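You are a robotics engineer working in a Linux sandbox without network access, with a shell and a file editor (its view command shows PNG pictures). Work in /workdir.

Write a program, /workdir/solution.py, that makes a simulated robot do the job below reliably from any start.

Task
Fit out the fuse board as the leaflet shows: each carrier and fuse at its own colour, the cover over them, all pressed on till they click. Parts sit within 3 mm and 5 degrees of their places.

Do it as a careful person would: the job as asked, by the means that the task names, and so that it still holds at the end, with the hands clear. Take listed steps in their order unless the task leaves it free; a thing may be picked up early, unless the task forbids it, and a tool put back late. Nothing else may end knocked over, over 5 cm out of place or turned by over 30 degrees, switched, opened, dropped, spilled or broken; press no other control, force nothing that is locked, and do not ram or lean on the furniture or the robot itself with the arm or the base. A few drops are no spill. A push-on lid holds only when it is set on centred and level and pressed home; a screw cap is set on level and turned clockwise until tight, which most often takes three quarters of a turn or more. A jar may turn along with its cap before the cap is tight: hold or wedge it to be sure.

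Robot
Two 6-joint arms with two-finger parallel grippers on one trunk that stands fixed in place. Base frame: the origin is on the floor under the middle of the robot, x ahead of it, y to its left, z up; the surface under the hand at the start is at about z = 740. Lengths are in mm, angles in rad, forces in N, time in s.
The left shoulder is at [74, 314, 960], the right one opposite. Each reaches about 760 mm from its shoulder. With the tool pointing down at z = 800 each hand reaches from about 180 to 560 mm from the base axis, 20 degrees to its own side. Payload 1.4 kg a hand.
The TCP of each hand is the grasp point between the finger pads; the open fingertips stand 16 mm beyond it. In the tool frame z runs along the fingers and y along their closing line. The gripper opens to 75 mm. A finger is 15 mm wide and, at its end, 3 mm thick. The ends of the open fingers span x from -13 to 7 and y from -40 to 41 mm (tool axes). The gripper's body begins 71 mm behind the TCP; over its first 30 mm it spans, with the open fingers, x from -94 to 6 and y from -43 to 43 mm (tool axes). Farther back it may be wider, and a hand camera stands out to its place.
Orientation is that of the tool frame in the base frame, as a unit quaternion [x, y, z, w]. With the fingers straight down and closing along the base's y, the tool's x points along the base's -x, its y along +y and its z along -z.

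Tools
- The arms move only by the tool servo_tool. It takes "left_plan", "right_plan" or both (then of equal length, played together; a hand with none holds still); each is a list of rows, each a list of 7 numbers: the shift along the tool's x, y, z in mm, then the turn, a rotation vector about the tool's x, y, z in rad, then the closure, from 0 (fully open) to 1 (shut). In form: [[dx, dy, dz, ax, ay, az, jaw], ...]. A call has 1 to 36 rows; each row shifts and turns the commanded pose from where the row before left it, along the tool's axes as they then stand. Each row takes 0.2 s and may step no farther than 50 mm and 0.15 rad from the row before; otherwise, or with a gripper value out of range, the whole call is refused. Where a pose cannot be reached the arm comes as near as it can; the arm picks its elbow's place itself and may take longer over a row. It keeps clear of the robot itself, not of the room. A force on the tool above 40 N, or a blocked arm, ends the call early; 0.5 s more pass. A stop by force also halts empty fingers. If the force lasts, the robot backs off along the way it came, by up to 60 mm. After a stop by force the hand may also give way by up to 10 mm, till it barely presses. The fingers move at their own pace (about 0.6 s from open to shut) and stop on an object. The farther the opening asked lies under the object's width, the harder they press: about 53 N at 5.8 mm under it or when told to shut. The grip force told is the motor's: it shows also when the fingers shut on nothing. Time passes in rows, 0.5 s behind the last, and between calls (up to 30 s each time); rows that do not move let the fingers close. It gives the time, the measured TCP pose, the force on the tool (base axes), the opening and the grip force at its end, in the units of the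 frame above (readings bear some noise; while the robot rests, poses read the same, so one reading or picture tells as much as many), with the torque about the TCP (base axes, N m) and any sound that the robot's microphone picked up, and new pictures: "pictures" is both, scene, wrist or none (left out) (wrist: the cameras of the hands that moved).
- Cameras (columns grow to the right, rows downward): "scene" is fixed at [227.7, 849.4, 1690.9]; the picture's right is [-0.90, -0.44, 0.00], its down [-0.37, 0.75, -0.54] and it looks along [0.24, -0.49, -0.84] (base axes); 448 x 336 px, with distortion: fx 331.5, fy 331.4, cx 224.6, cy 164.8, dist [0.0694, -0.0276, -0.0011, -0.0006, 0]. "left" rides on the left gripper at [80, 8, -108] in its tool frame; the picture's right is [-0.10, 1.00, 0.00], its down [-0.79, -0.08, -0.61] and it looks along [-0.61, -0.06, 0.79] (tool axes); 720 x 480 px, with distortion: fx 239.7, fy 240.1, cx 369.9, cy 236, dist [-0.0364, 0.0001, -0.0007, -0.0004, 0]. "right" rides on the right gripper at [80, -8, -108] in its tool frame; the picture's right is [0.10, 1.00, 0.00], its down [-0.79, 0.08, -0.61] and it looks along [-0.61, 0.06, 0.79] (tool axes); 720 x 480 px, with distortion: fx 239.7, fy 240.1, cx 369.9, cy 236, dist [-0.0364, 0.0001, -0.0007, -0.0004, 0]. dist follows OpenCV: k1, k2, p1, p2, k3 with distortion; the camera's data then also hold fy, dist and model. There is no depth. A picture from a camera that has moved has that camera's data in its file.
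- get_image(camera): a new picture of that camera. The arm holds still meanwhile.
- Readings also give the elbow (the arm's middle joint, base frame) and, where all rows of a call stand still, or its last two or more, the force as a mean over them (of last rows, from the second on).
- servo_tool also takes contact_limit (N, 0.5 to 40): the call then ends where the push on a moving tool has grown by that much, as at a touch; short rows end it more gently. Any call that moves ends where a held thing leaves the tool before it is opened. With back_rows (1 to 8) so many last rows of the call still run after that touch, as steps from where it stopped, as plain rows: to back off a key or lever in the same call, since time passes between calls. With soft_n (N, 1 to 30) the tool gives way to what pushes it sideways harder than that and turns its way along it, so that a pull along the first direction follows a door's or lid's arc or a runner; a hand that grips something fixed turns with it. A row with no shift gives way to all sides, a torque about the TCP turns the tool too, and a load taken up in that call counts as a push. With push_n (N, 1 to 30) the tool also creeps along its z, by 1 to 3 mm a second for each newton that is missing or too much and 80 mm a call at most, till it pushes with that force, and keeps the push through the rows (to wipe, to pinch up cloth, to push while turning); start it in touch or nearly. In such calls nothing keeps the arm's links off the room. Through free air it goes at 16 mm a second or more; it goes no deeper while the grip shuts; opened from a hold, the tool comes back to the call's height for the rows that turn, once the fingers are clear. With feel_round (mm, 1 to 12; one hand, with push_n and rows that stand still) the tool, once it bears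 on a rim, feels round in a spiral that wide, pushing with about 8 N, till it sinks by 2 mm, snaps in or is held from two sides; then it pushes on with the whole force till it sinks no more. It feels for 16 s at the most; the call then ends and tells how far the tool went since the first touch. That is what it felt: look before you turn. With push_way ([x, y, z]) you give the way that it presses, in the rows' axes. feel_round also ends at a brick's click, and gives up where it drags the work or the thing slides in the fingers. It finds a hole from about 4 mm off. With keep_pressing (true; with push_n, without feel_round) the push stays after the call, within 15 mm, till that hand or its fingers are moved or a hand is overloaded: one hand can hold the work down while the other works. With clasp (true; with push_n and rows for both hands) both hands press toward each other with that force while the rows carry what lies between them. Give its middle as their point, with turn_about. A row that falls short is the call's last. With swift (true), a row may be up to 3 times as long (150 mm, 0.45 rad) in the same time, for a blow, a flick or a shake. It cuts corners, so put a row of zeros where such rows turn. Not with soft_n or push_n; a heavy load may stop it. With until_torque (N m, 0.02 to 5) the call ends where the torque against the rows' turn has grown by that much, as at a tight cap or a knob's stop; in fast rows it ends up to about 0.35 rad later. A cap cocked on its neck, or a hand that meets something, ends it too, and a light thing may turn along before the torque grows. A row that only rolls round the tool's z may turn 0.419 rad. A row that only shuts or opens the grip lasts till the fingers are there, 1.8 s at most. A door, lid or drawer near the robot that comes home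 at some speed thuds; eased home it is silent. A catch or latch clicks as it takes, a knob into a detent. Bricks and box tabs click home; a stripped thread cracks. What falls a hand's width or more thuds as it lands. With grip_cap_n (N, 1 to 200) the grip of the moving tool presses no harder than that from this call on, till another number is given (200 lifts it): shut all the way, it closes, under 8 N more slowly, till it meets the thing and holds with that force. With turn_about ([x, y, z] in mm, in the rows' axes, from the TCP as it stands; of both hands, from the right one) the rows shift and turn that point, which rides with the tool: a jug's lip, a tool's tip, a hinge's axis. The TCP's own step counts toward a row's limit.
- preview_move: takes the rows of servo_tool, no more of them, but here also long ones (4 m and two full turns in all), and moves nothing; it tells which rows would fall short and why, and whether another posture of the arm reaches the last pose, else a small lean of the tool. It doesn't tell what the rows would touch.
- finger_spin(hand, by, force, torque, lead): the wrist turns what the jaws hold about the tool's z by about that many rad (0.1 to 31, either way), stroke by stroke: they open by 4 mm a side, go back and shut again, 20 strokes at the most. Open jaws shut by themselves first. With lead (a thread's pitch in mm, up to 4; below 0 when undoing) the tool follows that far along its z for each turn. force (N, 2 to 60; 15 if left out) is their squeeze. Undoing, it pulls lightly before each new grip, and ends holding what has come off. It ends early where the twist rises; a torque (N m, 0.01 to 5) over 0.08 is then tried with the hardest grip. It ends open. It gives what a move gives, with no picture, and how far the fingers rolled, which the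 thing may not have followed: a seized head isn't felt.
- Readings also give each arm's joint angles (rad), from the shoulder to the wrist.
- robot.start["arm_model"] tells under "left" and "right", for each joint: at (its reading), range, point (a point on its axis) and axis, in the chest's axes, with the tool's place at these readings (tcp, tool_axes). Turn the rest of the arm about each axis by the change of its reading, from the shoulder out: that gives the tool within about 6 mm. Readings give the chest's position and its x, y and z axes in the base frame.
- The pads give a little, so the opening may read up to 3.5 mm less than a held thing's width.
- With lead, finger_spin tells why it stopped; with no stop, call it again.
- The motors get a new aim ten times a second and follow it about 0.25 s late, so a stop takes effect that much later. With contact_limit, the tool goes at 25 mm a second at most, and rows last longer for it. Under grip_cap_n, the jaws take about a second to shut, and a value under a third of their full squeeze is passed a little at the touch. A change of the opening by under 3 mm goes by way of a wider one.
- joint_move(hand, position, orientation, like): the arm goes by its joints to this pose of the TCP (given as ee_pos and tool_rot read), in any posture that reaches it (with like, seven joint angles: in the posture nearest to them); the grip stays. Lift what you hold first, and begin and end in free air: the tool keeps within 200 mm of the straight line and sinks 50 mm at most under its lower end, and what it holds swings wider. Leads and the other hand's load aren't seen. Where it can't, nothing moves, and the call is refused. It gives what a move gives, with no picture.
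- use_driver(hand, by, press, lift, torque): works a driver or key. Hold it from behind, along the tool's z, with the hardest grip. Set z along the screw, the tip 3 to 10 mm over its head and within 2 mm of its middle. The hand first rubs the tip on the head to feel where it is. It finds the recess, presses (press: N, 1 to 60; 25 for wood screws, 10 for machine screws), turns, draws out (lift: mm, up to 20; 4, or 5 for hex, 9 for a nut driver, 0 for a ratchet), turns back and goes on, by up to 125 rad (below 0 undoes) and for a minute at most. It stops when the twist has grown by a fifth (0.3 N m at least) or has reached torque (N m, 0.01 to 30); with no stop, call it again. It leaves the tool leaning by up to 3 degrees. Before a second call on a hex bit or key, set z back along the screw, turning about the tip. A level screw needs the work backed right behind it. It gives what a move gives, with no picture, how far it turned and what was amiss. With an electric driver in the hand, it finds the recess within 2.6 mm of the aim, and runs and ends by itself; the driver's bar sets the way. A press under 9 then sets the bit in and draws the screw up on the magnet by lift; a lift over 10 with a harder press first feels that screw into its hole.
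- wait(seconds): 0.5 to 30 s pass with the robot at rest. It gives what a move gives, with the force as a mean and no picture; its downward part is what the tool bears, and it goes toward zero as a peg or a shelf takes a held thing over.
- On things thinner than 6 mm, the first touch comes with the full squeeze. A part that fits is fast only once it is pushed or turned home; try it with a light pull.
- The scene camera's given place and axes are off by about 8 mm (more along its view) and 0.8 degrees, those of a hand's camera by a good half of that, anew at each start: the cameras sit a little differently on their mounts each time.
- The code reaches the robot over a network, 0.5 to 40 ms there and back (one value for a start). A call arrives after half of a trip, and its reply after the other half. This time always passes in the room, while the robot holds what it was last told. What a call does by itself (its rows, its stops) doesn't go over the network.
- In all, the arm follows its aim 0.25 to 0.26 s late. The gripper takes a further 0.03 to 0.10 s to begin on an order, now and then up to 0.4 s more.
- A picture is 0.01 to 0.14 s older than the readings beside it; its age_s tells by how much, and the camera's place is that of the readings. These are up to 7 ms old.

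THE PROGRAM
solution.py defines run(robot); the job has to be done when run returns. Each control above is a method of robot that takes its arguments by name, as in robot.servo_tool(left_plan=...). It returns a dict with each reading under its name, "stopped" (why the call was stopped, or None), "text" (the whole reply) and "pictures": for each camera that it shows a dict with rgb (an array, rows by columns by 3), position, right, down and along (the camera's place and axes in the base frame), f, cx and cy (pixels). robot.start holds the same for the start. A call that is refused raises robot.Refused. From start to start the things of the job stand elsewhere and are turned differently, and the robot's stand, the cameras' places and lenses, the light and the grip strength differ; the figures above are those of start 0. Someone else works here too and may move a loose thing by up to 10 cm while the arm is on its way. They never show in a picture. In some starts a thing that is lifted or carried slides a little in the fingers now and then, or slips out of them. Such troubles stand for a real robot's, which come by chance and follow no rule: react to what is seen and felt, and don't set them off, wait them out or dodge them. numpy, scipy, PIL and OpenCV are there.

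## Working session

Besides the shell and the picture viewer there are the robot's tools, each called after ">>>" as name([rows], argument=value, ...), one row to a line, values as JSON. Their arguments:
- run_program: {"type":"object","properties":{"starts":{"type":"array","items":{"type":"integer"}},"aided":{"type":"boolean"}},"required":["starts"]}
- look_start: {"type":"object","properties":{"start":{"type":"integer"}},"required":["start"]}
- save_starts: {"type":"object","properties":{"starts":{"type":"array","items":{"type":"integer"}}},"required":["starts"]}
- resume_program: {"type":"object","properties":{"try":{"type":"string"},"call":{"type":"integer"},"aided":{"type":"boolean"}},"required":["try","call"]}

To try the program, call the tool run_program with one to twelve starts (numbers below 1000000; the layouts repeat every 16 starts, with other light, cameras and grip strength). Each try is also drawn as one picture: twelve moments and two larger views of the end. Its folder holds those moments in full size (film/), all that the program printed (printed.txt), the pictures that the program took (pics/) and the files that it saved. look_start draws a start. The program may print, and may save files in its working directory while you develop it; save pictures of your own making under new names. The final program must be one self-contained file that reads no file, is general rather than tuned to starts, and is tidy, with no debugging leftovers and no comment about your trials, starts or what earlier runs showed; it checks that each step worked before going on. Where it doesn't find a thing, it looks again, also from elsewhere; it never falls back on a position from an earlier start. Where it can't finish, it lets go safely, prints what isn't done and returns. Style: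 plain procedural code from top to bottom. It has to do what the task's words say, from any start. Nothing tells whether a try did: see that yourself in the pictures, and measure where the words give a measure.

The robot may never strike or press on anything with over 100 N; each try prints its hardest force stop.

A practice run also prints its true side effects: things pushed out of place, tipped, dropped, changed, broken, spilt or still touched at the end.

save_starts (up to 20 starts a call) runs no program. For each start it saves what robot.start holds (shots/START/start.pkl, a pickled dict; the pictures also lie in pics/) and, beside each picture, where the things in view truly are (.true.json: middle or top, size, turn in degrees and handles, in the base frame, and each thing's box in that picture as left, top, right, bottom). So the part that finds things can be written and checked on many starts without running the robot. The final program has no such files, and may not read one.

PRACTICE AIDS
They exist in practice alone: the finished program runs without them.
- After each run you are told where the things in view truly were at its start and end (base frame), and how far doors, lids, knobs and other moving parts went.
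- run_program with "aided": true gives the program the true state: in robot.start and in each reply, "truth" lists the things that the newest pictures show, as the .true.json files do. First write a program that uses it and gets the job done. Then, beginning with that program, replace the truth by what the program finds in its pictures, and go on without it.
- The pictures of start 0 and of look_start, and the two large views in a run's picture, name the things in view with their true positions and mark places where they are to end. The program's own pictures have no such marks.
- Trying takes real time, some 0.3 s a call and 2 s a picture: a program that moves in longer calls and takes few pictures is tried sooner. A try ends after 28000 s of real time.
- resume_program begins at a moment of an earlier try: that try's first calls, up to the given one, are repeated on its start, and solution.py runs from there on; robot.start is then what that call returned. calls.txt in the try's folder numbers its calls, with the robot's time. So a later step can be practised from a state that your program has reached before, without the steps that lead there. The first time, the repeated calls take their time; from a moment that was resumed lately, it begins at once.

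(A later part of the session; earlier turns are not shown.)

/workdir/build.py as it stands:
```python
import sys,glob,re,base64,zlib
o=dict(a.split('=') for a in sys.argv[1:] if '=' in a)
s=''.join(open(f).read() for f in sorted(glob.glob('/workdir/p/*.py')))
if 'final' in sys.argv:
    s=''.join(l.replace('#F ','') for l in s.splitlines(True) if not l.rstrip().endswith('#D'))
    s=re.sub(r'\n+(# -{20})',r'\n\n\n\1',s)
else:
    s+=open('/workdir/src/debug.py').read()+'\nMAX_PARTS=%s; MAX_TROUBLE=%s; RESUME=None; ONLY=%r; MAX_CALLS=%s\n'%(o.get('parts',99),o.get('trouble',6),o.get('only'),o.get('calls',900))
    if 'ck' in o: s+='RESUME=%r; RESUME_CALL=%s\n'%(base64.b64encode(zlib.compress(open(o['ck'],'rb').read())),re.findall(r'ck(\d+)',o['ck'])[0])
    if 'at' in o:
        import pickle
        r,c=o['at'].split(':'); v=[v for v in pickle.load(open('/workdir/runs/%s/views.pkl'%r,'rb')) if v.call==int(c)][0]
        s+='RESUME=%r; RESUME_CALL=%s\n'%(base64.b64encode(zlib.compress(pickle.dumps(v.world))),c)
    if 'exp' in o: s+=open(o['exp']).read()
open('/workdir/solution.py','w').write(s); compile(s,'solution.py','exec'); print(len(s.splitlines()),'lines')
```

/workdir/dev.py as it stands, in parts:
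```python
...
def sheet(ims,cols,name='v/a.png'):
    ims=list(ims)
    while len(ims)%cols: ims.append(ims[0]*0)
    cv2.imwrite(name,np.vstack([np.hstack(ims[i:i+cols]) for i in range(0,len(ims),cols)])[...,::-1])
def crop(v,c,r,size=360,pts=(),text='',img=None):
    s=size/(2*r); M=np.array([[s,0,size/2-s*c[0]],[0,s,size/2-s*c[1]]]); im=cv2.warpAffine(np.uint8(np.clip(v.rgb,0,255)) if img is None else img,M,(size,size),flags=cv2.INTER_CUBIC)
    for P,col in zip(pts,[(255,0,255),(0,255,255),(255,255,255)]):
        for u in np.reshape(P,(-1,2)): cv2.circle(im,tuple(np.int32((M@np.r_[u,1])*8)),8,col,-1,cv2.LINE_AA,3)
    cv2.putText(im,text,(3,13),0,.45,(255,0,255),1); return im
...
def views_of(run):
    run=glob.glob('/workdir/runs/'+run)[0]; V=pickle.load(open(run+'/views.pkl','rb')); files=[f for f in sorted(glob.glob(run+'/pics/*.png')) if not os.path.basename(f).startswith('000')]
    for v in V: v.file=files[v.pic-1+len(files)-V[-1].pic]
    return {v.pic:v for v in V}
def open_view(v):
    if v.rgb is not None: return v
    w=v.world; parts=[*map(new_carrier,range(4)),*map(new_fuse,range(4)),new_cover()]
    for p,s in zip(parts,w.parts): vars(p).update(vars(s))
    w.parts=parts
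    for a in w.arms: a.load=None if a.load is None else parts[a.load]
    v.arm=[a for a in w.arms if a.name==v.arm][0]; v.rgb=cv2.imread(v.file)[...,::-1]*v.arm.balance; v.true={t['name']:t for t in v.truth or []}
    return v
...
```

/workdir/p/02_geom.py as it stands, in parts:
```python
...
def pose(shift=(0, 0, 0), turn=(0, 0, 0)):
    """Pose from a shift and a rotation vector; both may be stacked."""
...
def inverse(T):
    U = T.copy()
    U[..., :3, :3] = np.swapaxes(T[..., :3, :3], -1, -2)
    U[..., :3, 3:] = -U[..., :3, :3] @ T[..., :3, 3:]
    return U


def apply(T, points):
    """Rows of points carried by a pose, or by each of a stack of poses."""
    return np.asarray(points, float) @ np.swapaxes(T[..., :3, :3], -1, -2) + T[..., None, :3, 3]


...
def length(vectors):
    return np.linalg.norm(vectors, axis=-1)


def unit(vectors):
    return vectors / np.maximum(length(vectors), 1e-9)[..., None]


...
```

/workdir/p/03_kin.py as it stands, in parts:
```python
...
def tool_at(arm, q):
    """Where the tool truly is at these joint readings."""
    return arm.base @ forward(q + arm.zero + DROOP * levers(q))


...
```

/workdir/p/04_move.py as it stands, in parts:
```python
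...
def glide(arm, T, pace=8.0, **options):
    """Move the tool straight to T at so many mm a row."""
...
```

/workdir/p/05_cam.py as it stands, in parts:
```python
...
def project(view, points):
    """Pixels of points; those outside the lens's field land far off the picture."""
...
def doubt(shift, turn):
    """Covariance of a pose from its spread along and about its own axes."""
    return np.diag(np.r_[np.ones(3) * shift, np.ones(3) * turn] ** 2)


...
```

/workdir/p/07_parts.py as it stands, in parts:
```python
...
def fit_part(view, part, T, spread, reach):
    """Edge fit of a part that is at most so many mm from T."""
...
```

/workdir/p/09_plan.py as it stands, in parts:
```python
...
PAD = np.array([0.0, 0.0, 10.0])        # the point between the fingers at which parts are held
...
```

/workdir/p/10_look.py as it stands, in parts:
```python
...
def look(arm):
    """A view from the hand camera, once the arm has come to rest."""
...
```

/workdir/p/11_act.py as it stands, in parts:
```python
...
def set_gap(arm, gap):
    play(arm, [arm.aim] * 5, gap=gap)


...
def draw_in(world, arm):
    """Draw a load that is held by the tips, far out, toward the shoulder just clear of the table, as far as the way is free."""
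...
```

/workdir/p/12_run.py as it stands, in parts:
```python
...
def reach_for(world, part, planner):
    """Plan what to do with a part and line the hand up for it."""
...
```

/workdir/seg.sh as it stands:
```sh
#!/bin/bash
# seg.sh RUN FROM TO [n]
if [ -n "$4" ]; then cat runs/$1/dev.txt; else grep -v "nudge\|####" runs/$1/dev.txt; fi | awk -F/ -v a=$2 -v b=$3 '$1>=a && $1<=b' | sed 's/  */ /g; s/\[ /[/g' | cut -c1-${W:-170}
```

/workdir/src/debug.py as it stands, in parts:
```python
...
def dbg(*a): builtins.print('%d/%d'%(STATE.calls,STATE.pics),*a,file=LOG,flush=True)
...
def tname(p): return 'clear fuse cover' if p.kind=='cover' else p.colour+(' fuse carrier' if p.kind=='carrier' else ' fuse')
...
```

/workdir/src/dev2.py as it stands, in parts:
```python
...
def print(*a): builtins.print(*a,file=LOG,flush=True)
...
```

```bash
cd /workdir && python3 brief.py '056*';  W=215 ./seg.sh 056_start147 139 260 | grep  "PINCH\|at grasp\|shut" | sed 's/yellow carrier//; s/score.*cost//'
```

```text
--- 056_start147
139/2 yca L57 w4 PINCH T90: !!149/5 the fingers did not clos lg 90/13 90/13 90/13 90/13
176/15 yca L-56 w4 PINCH T90: !!188/20 the fingers did not clos lg 90/13 90/13 90/13 90/13
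217/31 yca L-56 w4 PINCH T90: !!225/34 the fingers did not clos lg 90/13 90/13 90/13 90/13
252/43 yca L-56 w4 PINCH T90: !!260/46 the fingers did not clos end real 432 cpu 57
139/2 ==  [759.1 614.8 13. ] tilt 90  20.2 PINCH [19.0, 0.0, -18.0, 6.0, 1.25, -1.5, 0.58, 3.15] Q [0.49, 1.64, 0.58, -0.27, 0.05, -1.47]
148/5 at grasp [-0.3 3.7 0.2 -0.4 -0.2 -0.1] pad [736. 600.3 14. ] F [-12.8, -6.8, 5.5] gap 21.7 
149/5 shut pad [736. 600.2 14.2] F [-11.8, -5.6, 4.7] gap 0.0 
176/15 ==  [761.9 616.8 13. ] tilt 90  21.5 PINCH [19.0, 0.0, -18.0, 6.0, 1.25, 1.5, 0.49, 3.17] Q [0.34, 1.68, 0.49, -0.22, -0.1, 1.49]
187/20 at grasp [-1.2 -0.8 0.5 -0.2 -0.4 0. ] pad [741.5 602.2 18.4] F [5.6, 1.2, -1.7] gap 22.5 
188/20 shut pad [740.5 602.1 14.3] F [3.1, 0.3, -2.0] gap 0.0 
217/31 ==  [762. 616.6 13. ] tilt 90  21.5 PINCH [19.0, 0.0, -18.0, 6.0, 1.25, 1.5, 0.49, 3.16] Q [0.34, 1.69, 0.49, -0.22, -0.1, 1.49]
224/34 at grasp [0.1 -1. 0.6 -0.8 -0.2 -0.1] pad [741. 604.9 17.9] F [4.4, 1.7, -1.7] gap 21.7 
225/34 shut pad [738.6 604.1 10.4] F [0.3, -0.7, -1.3] gap 0.0 
252/43 ==  [761.8 617.3 13. ] tilt 90  21.4 PINCH [19.0, 0.0, -18.0, 6.0, 1.25, 1.5, 0.49, 3.22] Q [0.34, 1.69, 0.49, -0.22, -0.1, 1.49]
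259/46 at grasp [0.3 -9.3 1.9 -0.4 -0.2 -0.3] pad [739.6 604.6 9.5] F [6.5, 1.3, -3.7] gap 21.5 
260/46 shut pad [738.6 604.3 7.7] F [3.3, 0.3, -2.3] gap 0.0 
```

```bash
cd /workdir && cat > src/x_pin.py <<'E'

def fit_out(world,kind):
    p=world.parts[1]; st=reach_for(world,p,plan_pinch); a=st.arm; goal=p.pose@st.grasp
    def see(t):
        look(a); x=[x for x in a.reply['truth'] if x['name']==tname(p)][0]; dbg(t,apply(tool_at(a,a.q),[PAD])[0],a.gap,x['centre'],x['yaw'],x['tilt'])
    glide(a,goal,4); see('at'); set_gap(a,10); see('10'); set_gap(a,0); see('shut'); a.load,a.width,a.grip=p,a.gap,inverse(st.hold); draw_in(world,a); see('drawn')
    raise KeyboardInterrupt
E
python3 build.py ck=runs/053_start147/ck133.pkl exp=src/x_pin.py
```

```text
1854 lines
```

>>> resume_program(try="053_start147", call=133, aided=true)

```text
start 147: the program ran to its end; ended at 394 s after 32 calls; force stops 0; side effects: none; picture: runs/057_start147/film.png
truly, at the start (base frame, mm): slate fuse board middle [651.0, 199.0, 758.0], turned 106.0 degrees; green fuse carrier middle [454.0, 439.0, 769.0], turned -104.0 degrees; green fuse middle [449.0, 14.0, 747.0], turned -170.0 degrees; yellow fuse carrier middle [748.0, 580.0, 761.0], turned 105.0 degrees; yellow fuse middle [425.0, -143.0, 747.0], turned -16.0 degrees; red fuse carrier middle [440.0, 380.0, 769.0], turned -104.0 degrees; red fuse middle [444.0, 100.0, 747.0], turned -78.0 degrees; blue fuse carrier middle [666.0, 383.0, 761.0], turned 70.0 degrees; blue fuse middle [515.0, -103.0, 757.0], turned -90.0 degrees; clear fuse cover middle [685.0, -175.0, 783.0], turned 28.0 degrees; fuse holder middle [515.0, -80.0, 747.0], turned -90.0 degrees; carrier holder middle [462.0, 468.0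, 751.0], turned -104.0 degrees
truly, at the end (base frame, mm): slate fuse board middle [651.0, 199.0, 758.0], turned 106.0 degrees; green fuse carrier middle [665.0, 118.0, 784.0], turned -74.0 degrees; green fuse middle [449.0, 14.0, 747.0], turned -170.0 degrees; yellow fuse carrier middle [747.0, 622.0, 753.0], turned -97.0 degrees; yellow fuse middle [425.0, -143.0, 747.0], turned -16.0 degrees; red fuse carrier middle [440.0, 380.0, 769.0], turned -104.0 degrees; red fuse middle [444.0, 100.0, 747.0], turned -78.0 degrees; blue fuse carrier middle [666.0, 383.0, 761.0], turned 70.0 degrees; blue fuse middle [515.0, -103.0, 757.0], turned -90.0 degrees; clear fuse cover middle [685.0, -175.0, 783.0], turned 28.0 degrees; carrier holder middle [462.0, 468.0, 751.0], turned -104.0 degrees; leaflet middle [875.0, 265.0, 873.0], turned -93.0 degrees
```

```bash
cd /workdir && ./seg.sh 057_start147 0 999 | tail -6; python3 - <<'E'
from dev import *
V=views_of('057*'); ims=[]
for i in sorted(V)[-5:]:
    v=open_view(V[i]); ims.append(crop(v,project(v,apply(tool_at(v.arm,v.q),[PAD*2])[0]),50,280,text=str(i)))
sheet(ims,5)
E
```

```text
155/7 track 0.45 [-0.2 -0.1 -0.2 0. -0. -0. ]
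159/10 at [736.6 600.8 16.2] 21.6 [745.0, 620.0, 753.0] -126.0 90
161/11 10 [737.2 600.9 16.4] 9.0 [746.0, 621.0, 753.0] -98.0 90
163/12 shut [736.9 600.5 16.7] 0.1 [747.0, 622.0, 753.0] -97.0 90
165/14 drawn [737.8 600.5 16.8] 0.1 [747.0, 622.0, 753.0] -97.0 90
165/14 end real 69 cpu 2
```

View /workdir/v/a.png

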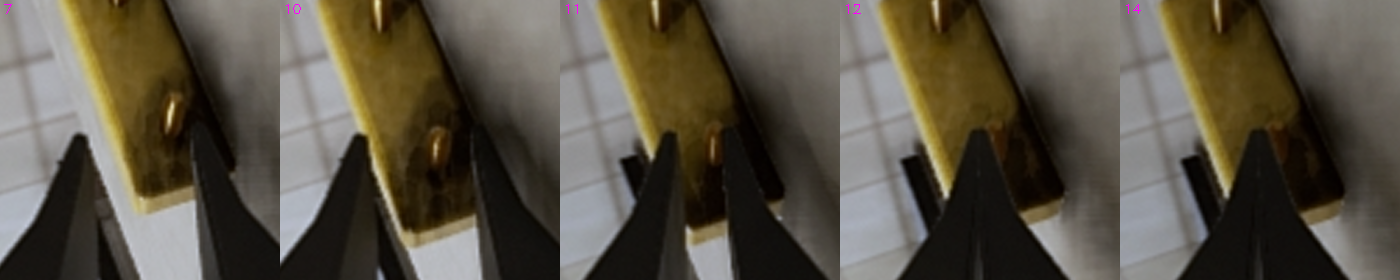

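```bash
cd /workdir && cat > t80.py <<'E'
from dev import *
dbg=lambda *a:0
for r in sys.argv[1:]:
  for run in sorted(glob.glob('runs/'+r)):
    V=views_of(run[5:]); K=sorted(V); out=[]
    for a,b,c in zip(K,K[1:],K[2:]):
        if (V[a].where,V[b].where,V[c].where)!=('look_at','look_at','hover_over'): continue
        va,vb,vc=[open_view(V[i]) for i in (a,b,c)]; pad=tool_at(vc.arm,vc.q)[:3,3]
        p=min(vc.world.parts,key=lambda p:1e9 if p.pose is None else length(p.pose[:3,3]-pad))
        R=length((p.pose-va.arm.base)[:2,3])
        if p.kind!='carrier' or p.tumbled or sum(abs(R-o[0])<8 for o in out)>0: continue
        I=np.zeros((3,3)); u=np.zeros(3); sh=[]; zs=[]
        for v in(va,vb):
            f=max((fit_part(v,p,pose(s)@p.pose,doubt(5,(0.005,0.005,0.03)),5) for s in itertools.product((-7,0,7),(-7,0,7),(0,))),key=lambda f:f.share); f=fit_part(v,p,f.pose,doubt(8,(0.005,0.005,0.03)),3)
            s=unit(v.camera[:3,3]-f.pose[:3,3]); A=np.eye(3)-np.outer(s,s); I+=A; u+=A@(f.pose-p.pose)[:3,3]; sh.append(f.share); zs.append((f.pose-p.pose)[2,3])
        if min(sh)>.5: out.append((R,np.linalg.solve(I,u)[2],np.mean(zs)))
    print(run[5:],' '.join('%d:%.0f/%.0f'%o for o in sorted(out)))
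E
python3 t80.py '049*' '052*' '053*' 045_start122
```

```text
049_start135 596:-1/-1
049_start136 281:7/0 337:-2/-1 409:-2/-1 525:-1/-5 540:-5/-7
049_start140 404:3/-5 440:1/-4 534:2/-4
049_start141 442:2/0 657:0/-6
049_start142 528:2/-4
049_start143 410:-2/-4 455:2/-3 524:-4/-7
052_start131 758:-2/-3
053_start145 392:2/0 412:1/-5 502:0/-0 526:5/2 632:-1/-1
053_start146 430:5/-5 494:5/-5 548:3/0 572:-0/-1
053_start147 406:3/-1 436:3/2 632:5/-3 687:1/-5 762:2/-0 776:1/-1
053_start149 361:5/-3 440:3/-7 500:7/2 513:4/1 526:-1/-2
053_start157 395:7/-4 405:4/-6 441:5/-1 501:-4/-3 605:-4/-10 655:-1/-7
053_start158 338:5/1 522:3/-2 555:3/-2
045_start122 
```

```bash
cd /workdir; ls; wc -l p/*.py; cat build.py; cat ed.py
```

```text
V.pkl
V2.pkl
boards.pkl
boards2.pkl
brief.py
build.py
cal
dev.py
dev.txt
e1.py
e10.py
e11.py
e12.py
e13.py
e14.py
e15.py
e16.py
e17.py
e18.py
e19.py
e2.py
e20.py
e21.py
e22.py
e3.py
e4.py
e5.py
e6.py
e7.py
e8.py
e9.py
ed.py
fing.pkl
lay.py
layouts.pkl
lm.py
mont.py
p
pics
runs
seg.sh
shots
show.sh
sight.pkl
solution.py
src
start0
t1.py
t10.py
t11.py
t12.py
t13.py
t14.py
t15.py
t2.py
t20.py
t21.py
t22.py
t23.py
t24.py
t25.py
t26.py
t27.py
t28.py
t29.py
t3.py
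t30.py
t31.py
t32.py
t33.py
t34.py
t35.py
t36.py
t37.py
t38.py
t39.py
t4.py
t40.py
t41.py
t42.py
t43.py
t44.py
t45.py
t46.py
t47.py
t48.py
t49.py
t5.py
t50.py
t51.py
t52.py
t53.py
t54.py
t55.py
t56.py
t57.py
t58.py
t59.py
t6.py
t60.py
t61.py
t62.py
t63.py
t64.py
t65.py
t66.py
t67.py
t68.py
t69.py
t7.py
t70.py
t71.py
t72.py
t73.py
t74.py
t75.py
t76.py
t77.py
t78.py
t79.py
t8.py
t80.py
t9.py
v
worlds.pkl
   26 p/01_head.py
   87 p/02_geom.py
   94 p/03_kin.py
  125 p/04_move.py
  171 p/05_cam.py
  118 p/06_board.py
  190 p/07_parts.py
  161 p/08_scene.py
  185 p/09_plan.py
  153 p/10_look.py
  369 p/11_act.py
  100 p/12_run.py
 1779 total
import sys,glob,re,base64,zlib
o=dict(a.split('=') for a in sys.argv[1:] if '=' in a)
s=''.join(open(f).read() for f in sorted(glob.glob('/workdir/p/*.py')))
if 'final' in sys.argv:
    s=''.join(l.replace('#F ','') for l in s.splitlines(True) if not l.rstrip().endswith('#D'))
    s=re.sub(r'\n+(# -{20})',r'\n\n\n\1',s)
else:
    s+=open('/workdir/src/debug.py').read()+'\nMAX_PARTS=%s; MAX_TROUBLE=%s; RESUME=None; ONLY=%r; MAX_CALLS=%s\n'%(o.get('parts',99),o.get('trouble',6),o.get('only'),o.get('calls',900))
    if 'ck' in o: s+='RESUME=%r; RESUME_CALL=%s\n'%(base64.b64encode(zlib.compress(open(o['ck'],'rb').read())),re.findall(r'ck(\d+)',o['ck'])[0])
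    if 'at' in o:
        import pickle
        r,c=o['at'].split(':'); v=[v for v in pickle.load(open('/workdir/runs/%s/views.pkl'%r,'rb')) if v.call==int(c)][0]
        s+='RESUME=%r; RESUME_CALL=%s\n'%(base64.b64encode(zlib.compress(pickle.dumps(v.world))),c)
    if 'exp' in o: s+=open(o['exp']).read()
open('/workdir/solution.py','w').write(s); compile(s,'solution.py','exec'); print(len(s.splitlines()),'lines')
import glob
def rep(old,new):
    hits=[(f,open(f).read()) for f in sorted(glob.glob('/workdir/p/*.py'))+['/workdir/src/debug.py']]
    hits=[(f,s) for f,s in hits if old in s]
    assert len(hits)==1 and hits[0][1].count(old)==1,(len(hits),old[:70])
    open(hits[0][0],'w').write(hits[0][1].replace(old,new))
def fun(name,new):
    "replace a whole top-level function"
    import re
    for f in sorted(glob.glob('/workdir/p/*.py')):
        s=open(f).read(); m=re.search(r'^def %s\(.*?(?=\n\n\n|\n*\Z)'%name,s,re.S|re.M)
        if m: open(f,'w').write((s[:m.start()]+new.strip('\n')+s[m.end():]) if new else s[:m.start()]+s[m.end():].lstrip('\n')); return
    assert 0,name
```

```bash
cd /workdir; cat p/01*.py p/02*.py p/03*.py p/04*.py
```

```text
"""Fit out the fuse board: four carriers, then four fuses, then the cover.

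Lengths are in mm and angles in rad. Poses are 4 x 4 matrices in a frame that is the robot's base
frame raised to the table top. The readings of the arms are a few degrees off, so both arms are
first calibrated on the board; every grasp and every insertion is then guided by the hand cameras.
"""
import itertools
from types import SimpleNamespace

import cv2
import numpy as np
from scipy.linalg import block_diag
from scipy.optimize import least_squares
from scipy.spatial import ConvexHull
from scipy.spatial.transform import Rotation

X, Y, Z = np.eye(3)
CORNERS = np.array(list(itertools.product((-1.0, 1.0), repeat=3)))
TABLE_HEIGHT = 740.0
COLOURS = ("green", "yellow", "red", "blue")


class Trouble(Exception):
    """A step did not work out."""


# ---------------------------------------------------------------- poses

def pose(shift=(0, 0, 0), turn=(0, 0, 0)):
    """Pose from a shift and a rotation vector; both may be stacked."""
    shift, turn = np.broadcast_arrays(np.asarray(shift, float), np.asarray(turn, float))
    T = np.zeros(shift.shape[:-1] + (4, 4))
    T[..., :3, :3] = Rotation.from_rotvec(turn.reshape(-1, 3).copy()).as_matrix().reshape(T[..., :3, :3].shape)
    T[..., :3, 3] = shift
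    T[..., 3, 3] = 1
    return T


def as_vector(T):
    """Shift and rotation vector of a pose."""
    turn = Rotation.from_matrix(T[..., :3, :3].reshape(-1, 3, 3)).as_rotvec()
    return np.concatenate([T[..., :3, 3], turn.reshape(T.shape[:-2] + (3,))], -1)


def inverse(T):
    U = T.copy()
    U[..., :3, :3] = np.swapaxes(T[..., :3, :3], -1, -2)
    U[..., :3, 3:] = -U[..., :3, :3] @ T[..., :3, 3:]
    return U


def apply(T, points):
    """Rows of points carried by a pose, or by each of a stack of poses."""
    return np.asarray(points, float) @ np.swapaxes(T[..., :3, :3], -1, -2) + T[..., None, :3, 3]


def between(A, B, share):
    """The poses at the given shares of the straight way from A to B."""
    step = np.multiply.outer(share, as_vector(inverse(A) @ B))
    return A @ pose(step[..., :3], step[..., 3:])


def raised(T, height):
    return pose(np.multiply.outer(height, Z)) @ T


def backed(T, way, shut=False):
    """A tool pose drawn back as steeply upward as it can go, which for open fingers is in the plane of their pads."""
    return T @ pose(unit(T[..., 2, :3] * [1, shut, 1]) * way)


def levelled(T, height):
    return pose([*T[:2, 3], height], Z * np.arctan2(T[1, 0], T[0, 0]))


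def length(vectors):
    return np.linalg.norm(vectors, axis=-1)


def unit(vectors):
    return vectors / np.maximum(length(vectors), 1e-9)[..., None]


def grid(xs, ys, height, spacing):
    x, y = np.meshgrid(np.arange(*xs, spacing), np.arange(*ys, spacing))
    return np.stack([x, y, np.full(x.shape, height)], -1).astype(float)


def box(T, low, high):
    """A box, given by two corners in the frame T, as (pose of its middle, half sizes)."""
    return T @ pose(np.add(low, high) / 2), np.subtract(high, low) / 2


def distance(points, boxes):
    """Distance of points from the nearest box; negative inside."""
    nearest = np.full(points.shape[:-1], 1e3)
    for T, half in boxes:
        beyond = abs((points - T[:3, 3]) @ T[:3, :3]) - half
        nearest = np.minimum(nearest, length(np.maximum(beyond, 0)) + np.minimum(beyond.max(-1), 0))
    return nearest


def behind(points, eye, boxes):
    """Which points the boxes hide from the eye."""
    hidden = np.zeros(len(points), bool)
    for T, half in boxes:
        start = apply(inverse(T), points)
        way = apply(inverse(T), [eye]) - start + 1e-9
        near, far = np.sort([(-half - start) / way, (half - start) / way], axis=0)
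        hidden |= (far.min(1) > np.maximum(near.max(1), 0)) & (near.max(1) < 1)
    return hidden


# ---------------------------------------------------------------- arm model

SHOULDER = np.array([60.0, 300.0, 0.0])          # of the left arm, from the chest
LINKS = np.array([(0, 0, 0), (20, 0, 0), (0, 0, 264), (-60, 0, 245), (0, 0, 73.9), (0, 0, 0), (44, 0, 166.4)])
AXES = np.array([Z, Y, Y, Y, X, Z])
LOWEST = np.array([-1.5, -0.9, 0.27, -1.5, -1.5, -2.02])
HIGHEST = np.array([1.5, 2.02, 2.9, 1.5, 1.5, 2.02])
STRETCHED = 0.77                                   # with the elbow straighter than this, fine steps go astray
DROOP = np.array([0, 2, 1.5, 10, 0, 0]) * 1e-5     # unread give of the joints, rad per mm of lever


def forward(q):
    """Tool pose relative to the shoulder."""
    T = np.eye(4)
    for i in range(6):
        T = T @ pose(LINKS[i], np.multiply.outer(q[..., i], AXES[i]))
    return T @ pose(LINKS[6])


def backward(T):
    """Elbow-up joints for tool poses relative to the shoulder; NaN beyond the arm's length."""
    wrist = T[..., :3, 3] - T[..., :3, :3] @ LINKS[6]
    swing = np.arctan2(wrist[..., 1], wrist[..., 0])
    outward = np.cos(swing) * T[..., 0, 2] + np.sin(swing) * T[..., 1, 2]
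    across = np.cos(swing)[..., None] * T[..., 1, :3] - np.sin(swing)[..., None] * T[..., 0, :3]
    pitch = np.arctan2(outward, T[..., 2, 2]) % (2 * np.pi)
    out = length(wrist[..., :2]) - LINKS[1, 0] - LINKS[4, 2] * np.sin(pitch)
    up = wrist[..., 2] - LINKS[4, 2] * np.cos(pitch)
    upper, fore = length(LINKS[2:4])
    with np.errstate(invalid="ignore"):
        bend = np.arccos((out ** 2 + up ** 2 - upper ** 2 - fore ** 2) / (2 * upper * fore))
    shoulder = np.arctan2(out, up) - np.arctan2(fore * np.sin(bend), upper + fore * np.cos(bend))
    elbow = bend - np.arctan2(LINKS[3, 0], LINKS[3, 2])
    return np.stack([swing, shoulder, elbow, pitch - shoulder - elbow, -np.arcsin(np.clip(across[..., 2], -1, 1)),
                     np.arctan2(across[..., 0], across[..., 1])], -1)


def levers(q):
    """How far out the weight lies that each joint bears."""
    out = np.sin(np.cumsum(q[..., 1:4], -1) - [0, 0.24, 0]) * [528, 252, 110]
    return out @ np.tril(np.ones((3, 3))) @ np.eye(6)[1:4]


def tool_at(arm, q):
    """Where the tool truly is at these joint readings."""
    return arm.base @ forward(q + arm.zero + DROOP * levers(q))


def joints_for(arm, T):
    """The joint readings at which the tool truly is at T."""
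    q = backward(inverse(arm.base) @ T) - arm.zero
    return q - DROOP * levers(q)


def slack(q):
    """How far the joints are from their nearest stop; negative where out of reach."""
    return np.nan_to_num(np.minimum(q - LOWEST, HIGHEST - q).min(-1), nan=-1.0)


def jacobian(arm, q, point):
    """Shift of a point that rides with the tool, and turn of the tool, for each joint."""
    T, columns = arm.base, []
    for link, axis, angle in zip(LINKS, AXES, q + arm.zero):
        T = T @ pose(link, axis * angle)
        columns.append(np.r_[np.cross(T[:3, :3] @ axis, point - T[:3, 3]), T[:3, :3] @ axis])
    return np.array(columns).T


def read_pose(arm):
    turn = Rotation.from_quat(arm.reply[arm.name + "_tool_rot"]).as_rotvec()
    return pose(arm.reply[arm.name + "_ee_pos"] - arm.shoulder, turn)


def take_readings(arm, reply):
    """Store a reply; the coarse joint readings are refined with the finer TCP reading."""
    arm.reply, arm.gap = reply, reply[arm.name + "_finger_gap"]
    arm.clicks += any(sound in str(reply.get("heard")) for sound in ("snap", "click"))
    j = reply[arm.name + "_joint angles"]
    q = np.array([j[0], j[1], j[3], j[4], j[5] - np.pi / 2, j[6]]) * [-arm.side, 1, 1, 1, -arm.side, -arm.side]
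    places = forward(q + np.vstack([np.zeros(6), np.eye(6) * 1e-4]))[:, :3, 3]
    rates = (places[1:] - places[0]) / 1e-4
    arm.q = q + rates @ np.linalg.solve(rates.T @ rates + 1e3 * np.eye(3), read_pose(arm)[:3, 3] - places[0])


def new_arm(robot, name, side):
    arm = SimpleNamespace(robot=robot, name=name, side=side, zero=np.zeros(6), mount=None, jaw=0.0, clicks=0,
                          balance=np.ones(3, np.float32), load=None, adrift=False, parked=False)
    arm.shoulder = np.round(robot.start["chest position"]) + SHOULDER * [1, side, 1]
    arm.base = pose(arm.shoulder - TABLE_HEIGHT * Z)
    take_readings(arm, robot.start)
    arm.command, arm.aim, arm.stickiness = read_pose(arm), arm.q, np.zeros((2, 6))
    return arm



# ---------------------------------------------------------------- driving the soft joints

FRICTION = np.array([9, 4, 4, 12, 14, 14]) * 1e-3         # lead of the command at which an unloaded joint slips
FRICTION_RISE = np.array([0, 4.1, 4, 9, 0, 0]) * 1e-5     # and what each mm of lever adds to it
SAG = np.array([0, -5, -3, 0, 0, 0]) * 1e-3               # lead that makes up for uncompensated weight
STIFFNESS = np.array([80, 80, 80, 10, 10, 10]) * 1e3      # N mm / rad
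WEIGHT = {"carrier": 0.4, "fuse": 0.15, "cover": 2.0}     # N


def lifting(arm, q, point):
    """The lead of the command that lifts a point of the tool with one newton."""
    return jacobian(arm, q, apply(tool_at(arm, q), [point])[0])[2] / STIFFNESS


def regain_command(arm):
    """After the robot has changed the commanded pose by itself, set that to the pose which it reads."""
    position, orientation, like = (list(arm.reply[arm.name + key]) for key in ("_ee_pos", "_tool_rot", "_joint angles"))
    try:
        reply = arm.robot.joint_move(hand=arm.name, position=position, orientation=orientation, like=like)
        arm.command, arm.aim, arm.adrift = read_pose(arm), arm.q, False
        take_readings(arm, reply)
    except arm.robot.Refused:
        arm.adrift = True
    if arm.adrift: dbg('ADRIFT')  #D


def play(arm, commands, gap=None, picture=False):
    """Lead the command through these joint values, a row each, bearing the load. False if the robot stopped early."""
    if gap is not None:
        arm.jaw = float(np.clip(1 - gap / 75, 0, 1))
    rows, arm.aim = [], commands[-1]
    lift, point = (WEIGHT[arm.load.kind], arm.grip[:3, 3]) if arm.load else (0, PAD)
    for T in forward(np.array(commands) + SAG + lift * lifting(arm, arm.aim, point)):
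        parts = 2
        while parts > 1:
            step = as_vector(inverse(arm.command) @ T)
            parts = np.ceil(max(length(step[:3]) / 49, length(step[3:]) / 0.147, 1))
            row = np.r_[np.round(step[:3] / parts, 1), np.round(step[3:] / parts, 3), arm.jaw]
            arm.command = arm.command @ pose(row[:3], row[3:6])
            rows.append(row.tolist())
    while rows:
        plan, rows = rows[:36], rows[36:]
        reply = arm.robot.servo_tool(**{arm.name + "_plan": plan}, pictures="wrist" if picture and not rows else "none")
        take_readings(arm, reply)
        arm.adrift |= bool(reply["stopped"]) or "out of reach" in reply["text"]
        if "out of reach" in reply["text"]: note('short',arm)  #D
        if reply["stopped"]:
            arm.command, arm.aim, rows = read_pose(arm), arm.q, []
    if arm.adrift and not picture:
        regain_command(arm)
    return not reply["stopped"]


def lead(arm, q, step):
    """How far the command has to be ahead of each joint for it to move this way."""
    return np.sign(step) * (FRICTION + FRICTION_RISE * abs(levers(q)) + np.where(step > 0, *arm.stickiness))


def follow(arm, path, **options):
    """Move along joint values, with the command ahead by just the friction."""
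    steps = np.diff(np.vstack([arm.q, path]), axis=0)
    leads = lead(arm, path, steps) * np.clip(abs(steps) * len(path) / 0.004, 0, 1)
    ahead = path + leads
    return play(arm, [arm.q + 0.8 * leads[0], *ahead, ahead[-1], path[-1] + 0.5 * leads[-1]], **options)


def glide(arm, T, pace=8.0, **options):
    """Move the tool straight to T at so many mm a row."""
    now = tool_at(arm, arm.q)
    step = as_vector(inverse(now) @ T)
    count = int(max(length(step[:3]), length(step[3:]) * 200) / pace) + 2
    path = joints_for(arm, between(now, T, np.arange(1, count + 1) / count))
    if slack(path[-1]) < -0.02:
        raise Trouble("a pose is out of reach")
    # A nearly straight elbow has to turn far for each mm, and would swing on beyond its aim if it were hurried.
    path = np.vstack([arm.q, path[slack(path) >= -0.02]])
    counts = 1 + np.int32(abs(np.diff(np.minimum(path[:, 2], STRETCHED))) / 0.012)
    return follow(arm, np.vstack([np.linspace(*ends, n + 1)[1:] for *ends, n in zip(path, path[1:], counts)]), **options)


def nudge(arm, step, **options):
    """A short pulse beyond the friction: steps finer than those of a joint that sticks and slips."""
    before = arm.q
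    pulse = before + lead(arm, before, step) + 1.2 * step
    play(arm, [pulse, pulse, before + step], **options)
    dbg('      nudge',step*1000,(arm.q-before)*1000,lead(arm,before,step)*1000)  #D
    missing = np.clip((step - (arm.q - before)) * np.sign(step), -0.003, 0.003)
    arm.stickiness = np.clip(arm.stickiness + 0.5 * missing * [step > 0, step < 0], -0.008, 0.008)


def settle(arm, T, point, tolerance, span=30, height=None, rounds=6):
    """Nudge until a point of the tool is within tolerance of where it is at T, with little twist.

    height is the weight of a miss in height; left out, the tool may stay somewhat too high but hardly too low.
    """
    for _ in range(rounds):
        now = tool_at(arm, arm.q)
        place = apply(now, [point])[0]
        miss, rates = np.r_[apply(T, [point])[0] - place, as_vector(T @ inverse(now))[3:]], jacobian(arm, arm.q, place)
        weights = np.diag([1, 1, height or (0.28 if miss[2] > 0 else 0.14), span / 2, span / 2, span])
        weights[:2, 2] = -rates[:2, 1] / rates[2, 1]
        miss, rates = weights @ miss, weights @ rates
        if length(miss) < tolerance or arm.q[2] < STRETCHED:
            return True
        choices = []
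        for used in itertools.product((0, 1), repeat=6):
            step = np.linalg.lstsq(rates * used, miss, rcond=None)[0] * used
            scatter = (np.array([1.5, 2.5, 2.5, 1.2, 1.2, 1.5]) / 1000 + 0.15 * abs(step)) * used
            choices.append((np.square(miss - rates @ step).sum() + np.square(rates * scatter).sum(), step))
        nudge(arm, min(choices[1:], key=lambda choice: choice[0])[1])
    if rounds > 4 and length(miss) > 2 * tolerance:
        dbg('   REGAIN',miss)  #D
        regain_command(arm)
        arm.stickiness /= 2
    return False


def push(arm, point, force):
    """Press down at a point of the tool for a moment, by asking each joint for its share of the torque."""
    step = -force * lifting(arm, arm.q, point)
    shares = (0.2, 0.4, 0.6, 0.8, 1, 1, 1, 1, 1, 0.7, 0.4, 0.1)
    play(arm, arm.q + np.outer(shares, step) + lead(arm, arm.q, step) * [0, 1, 0, 0, 0, 0])
    if force>10: note('push %d'%force,arm)  #D
```

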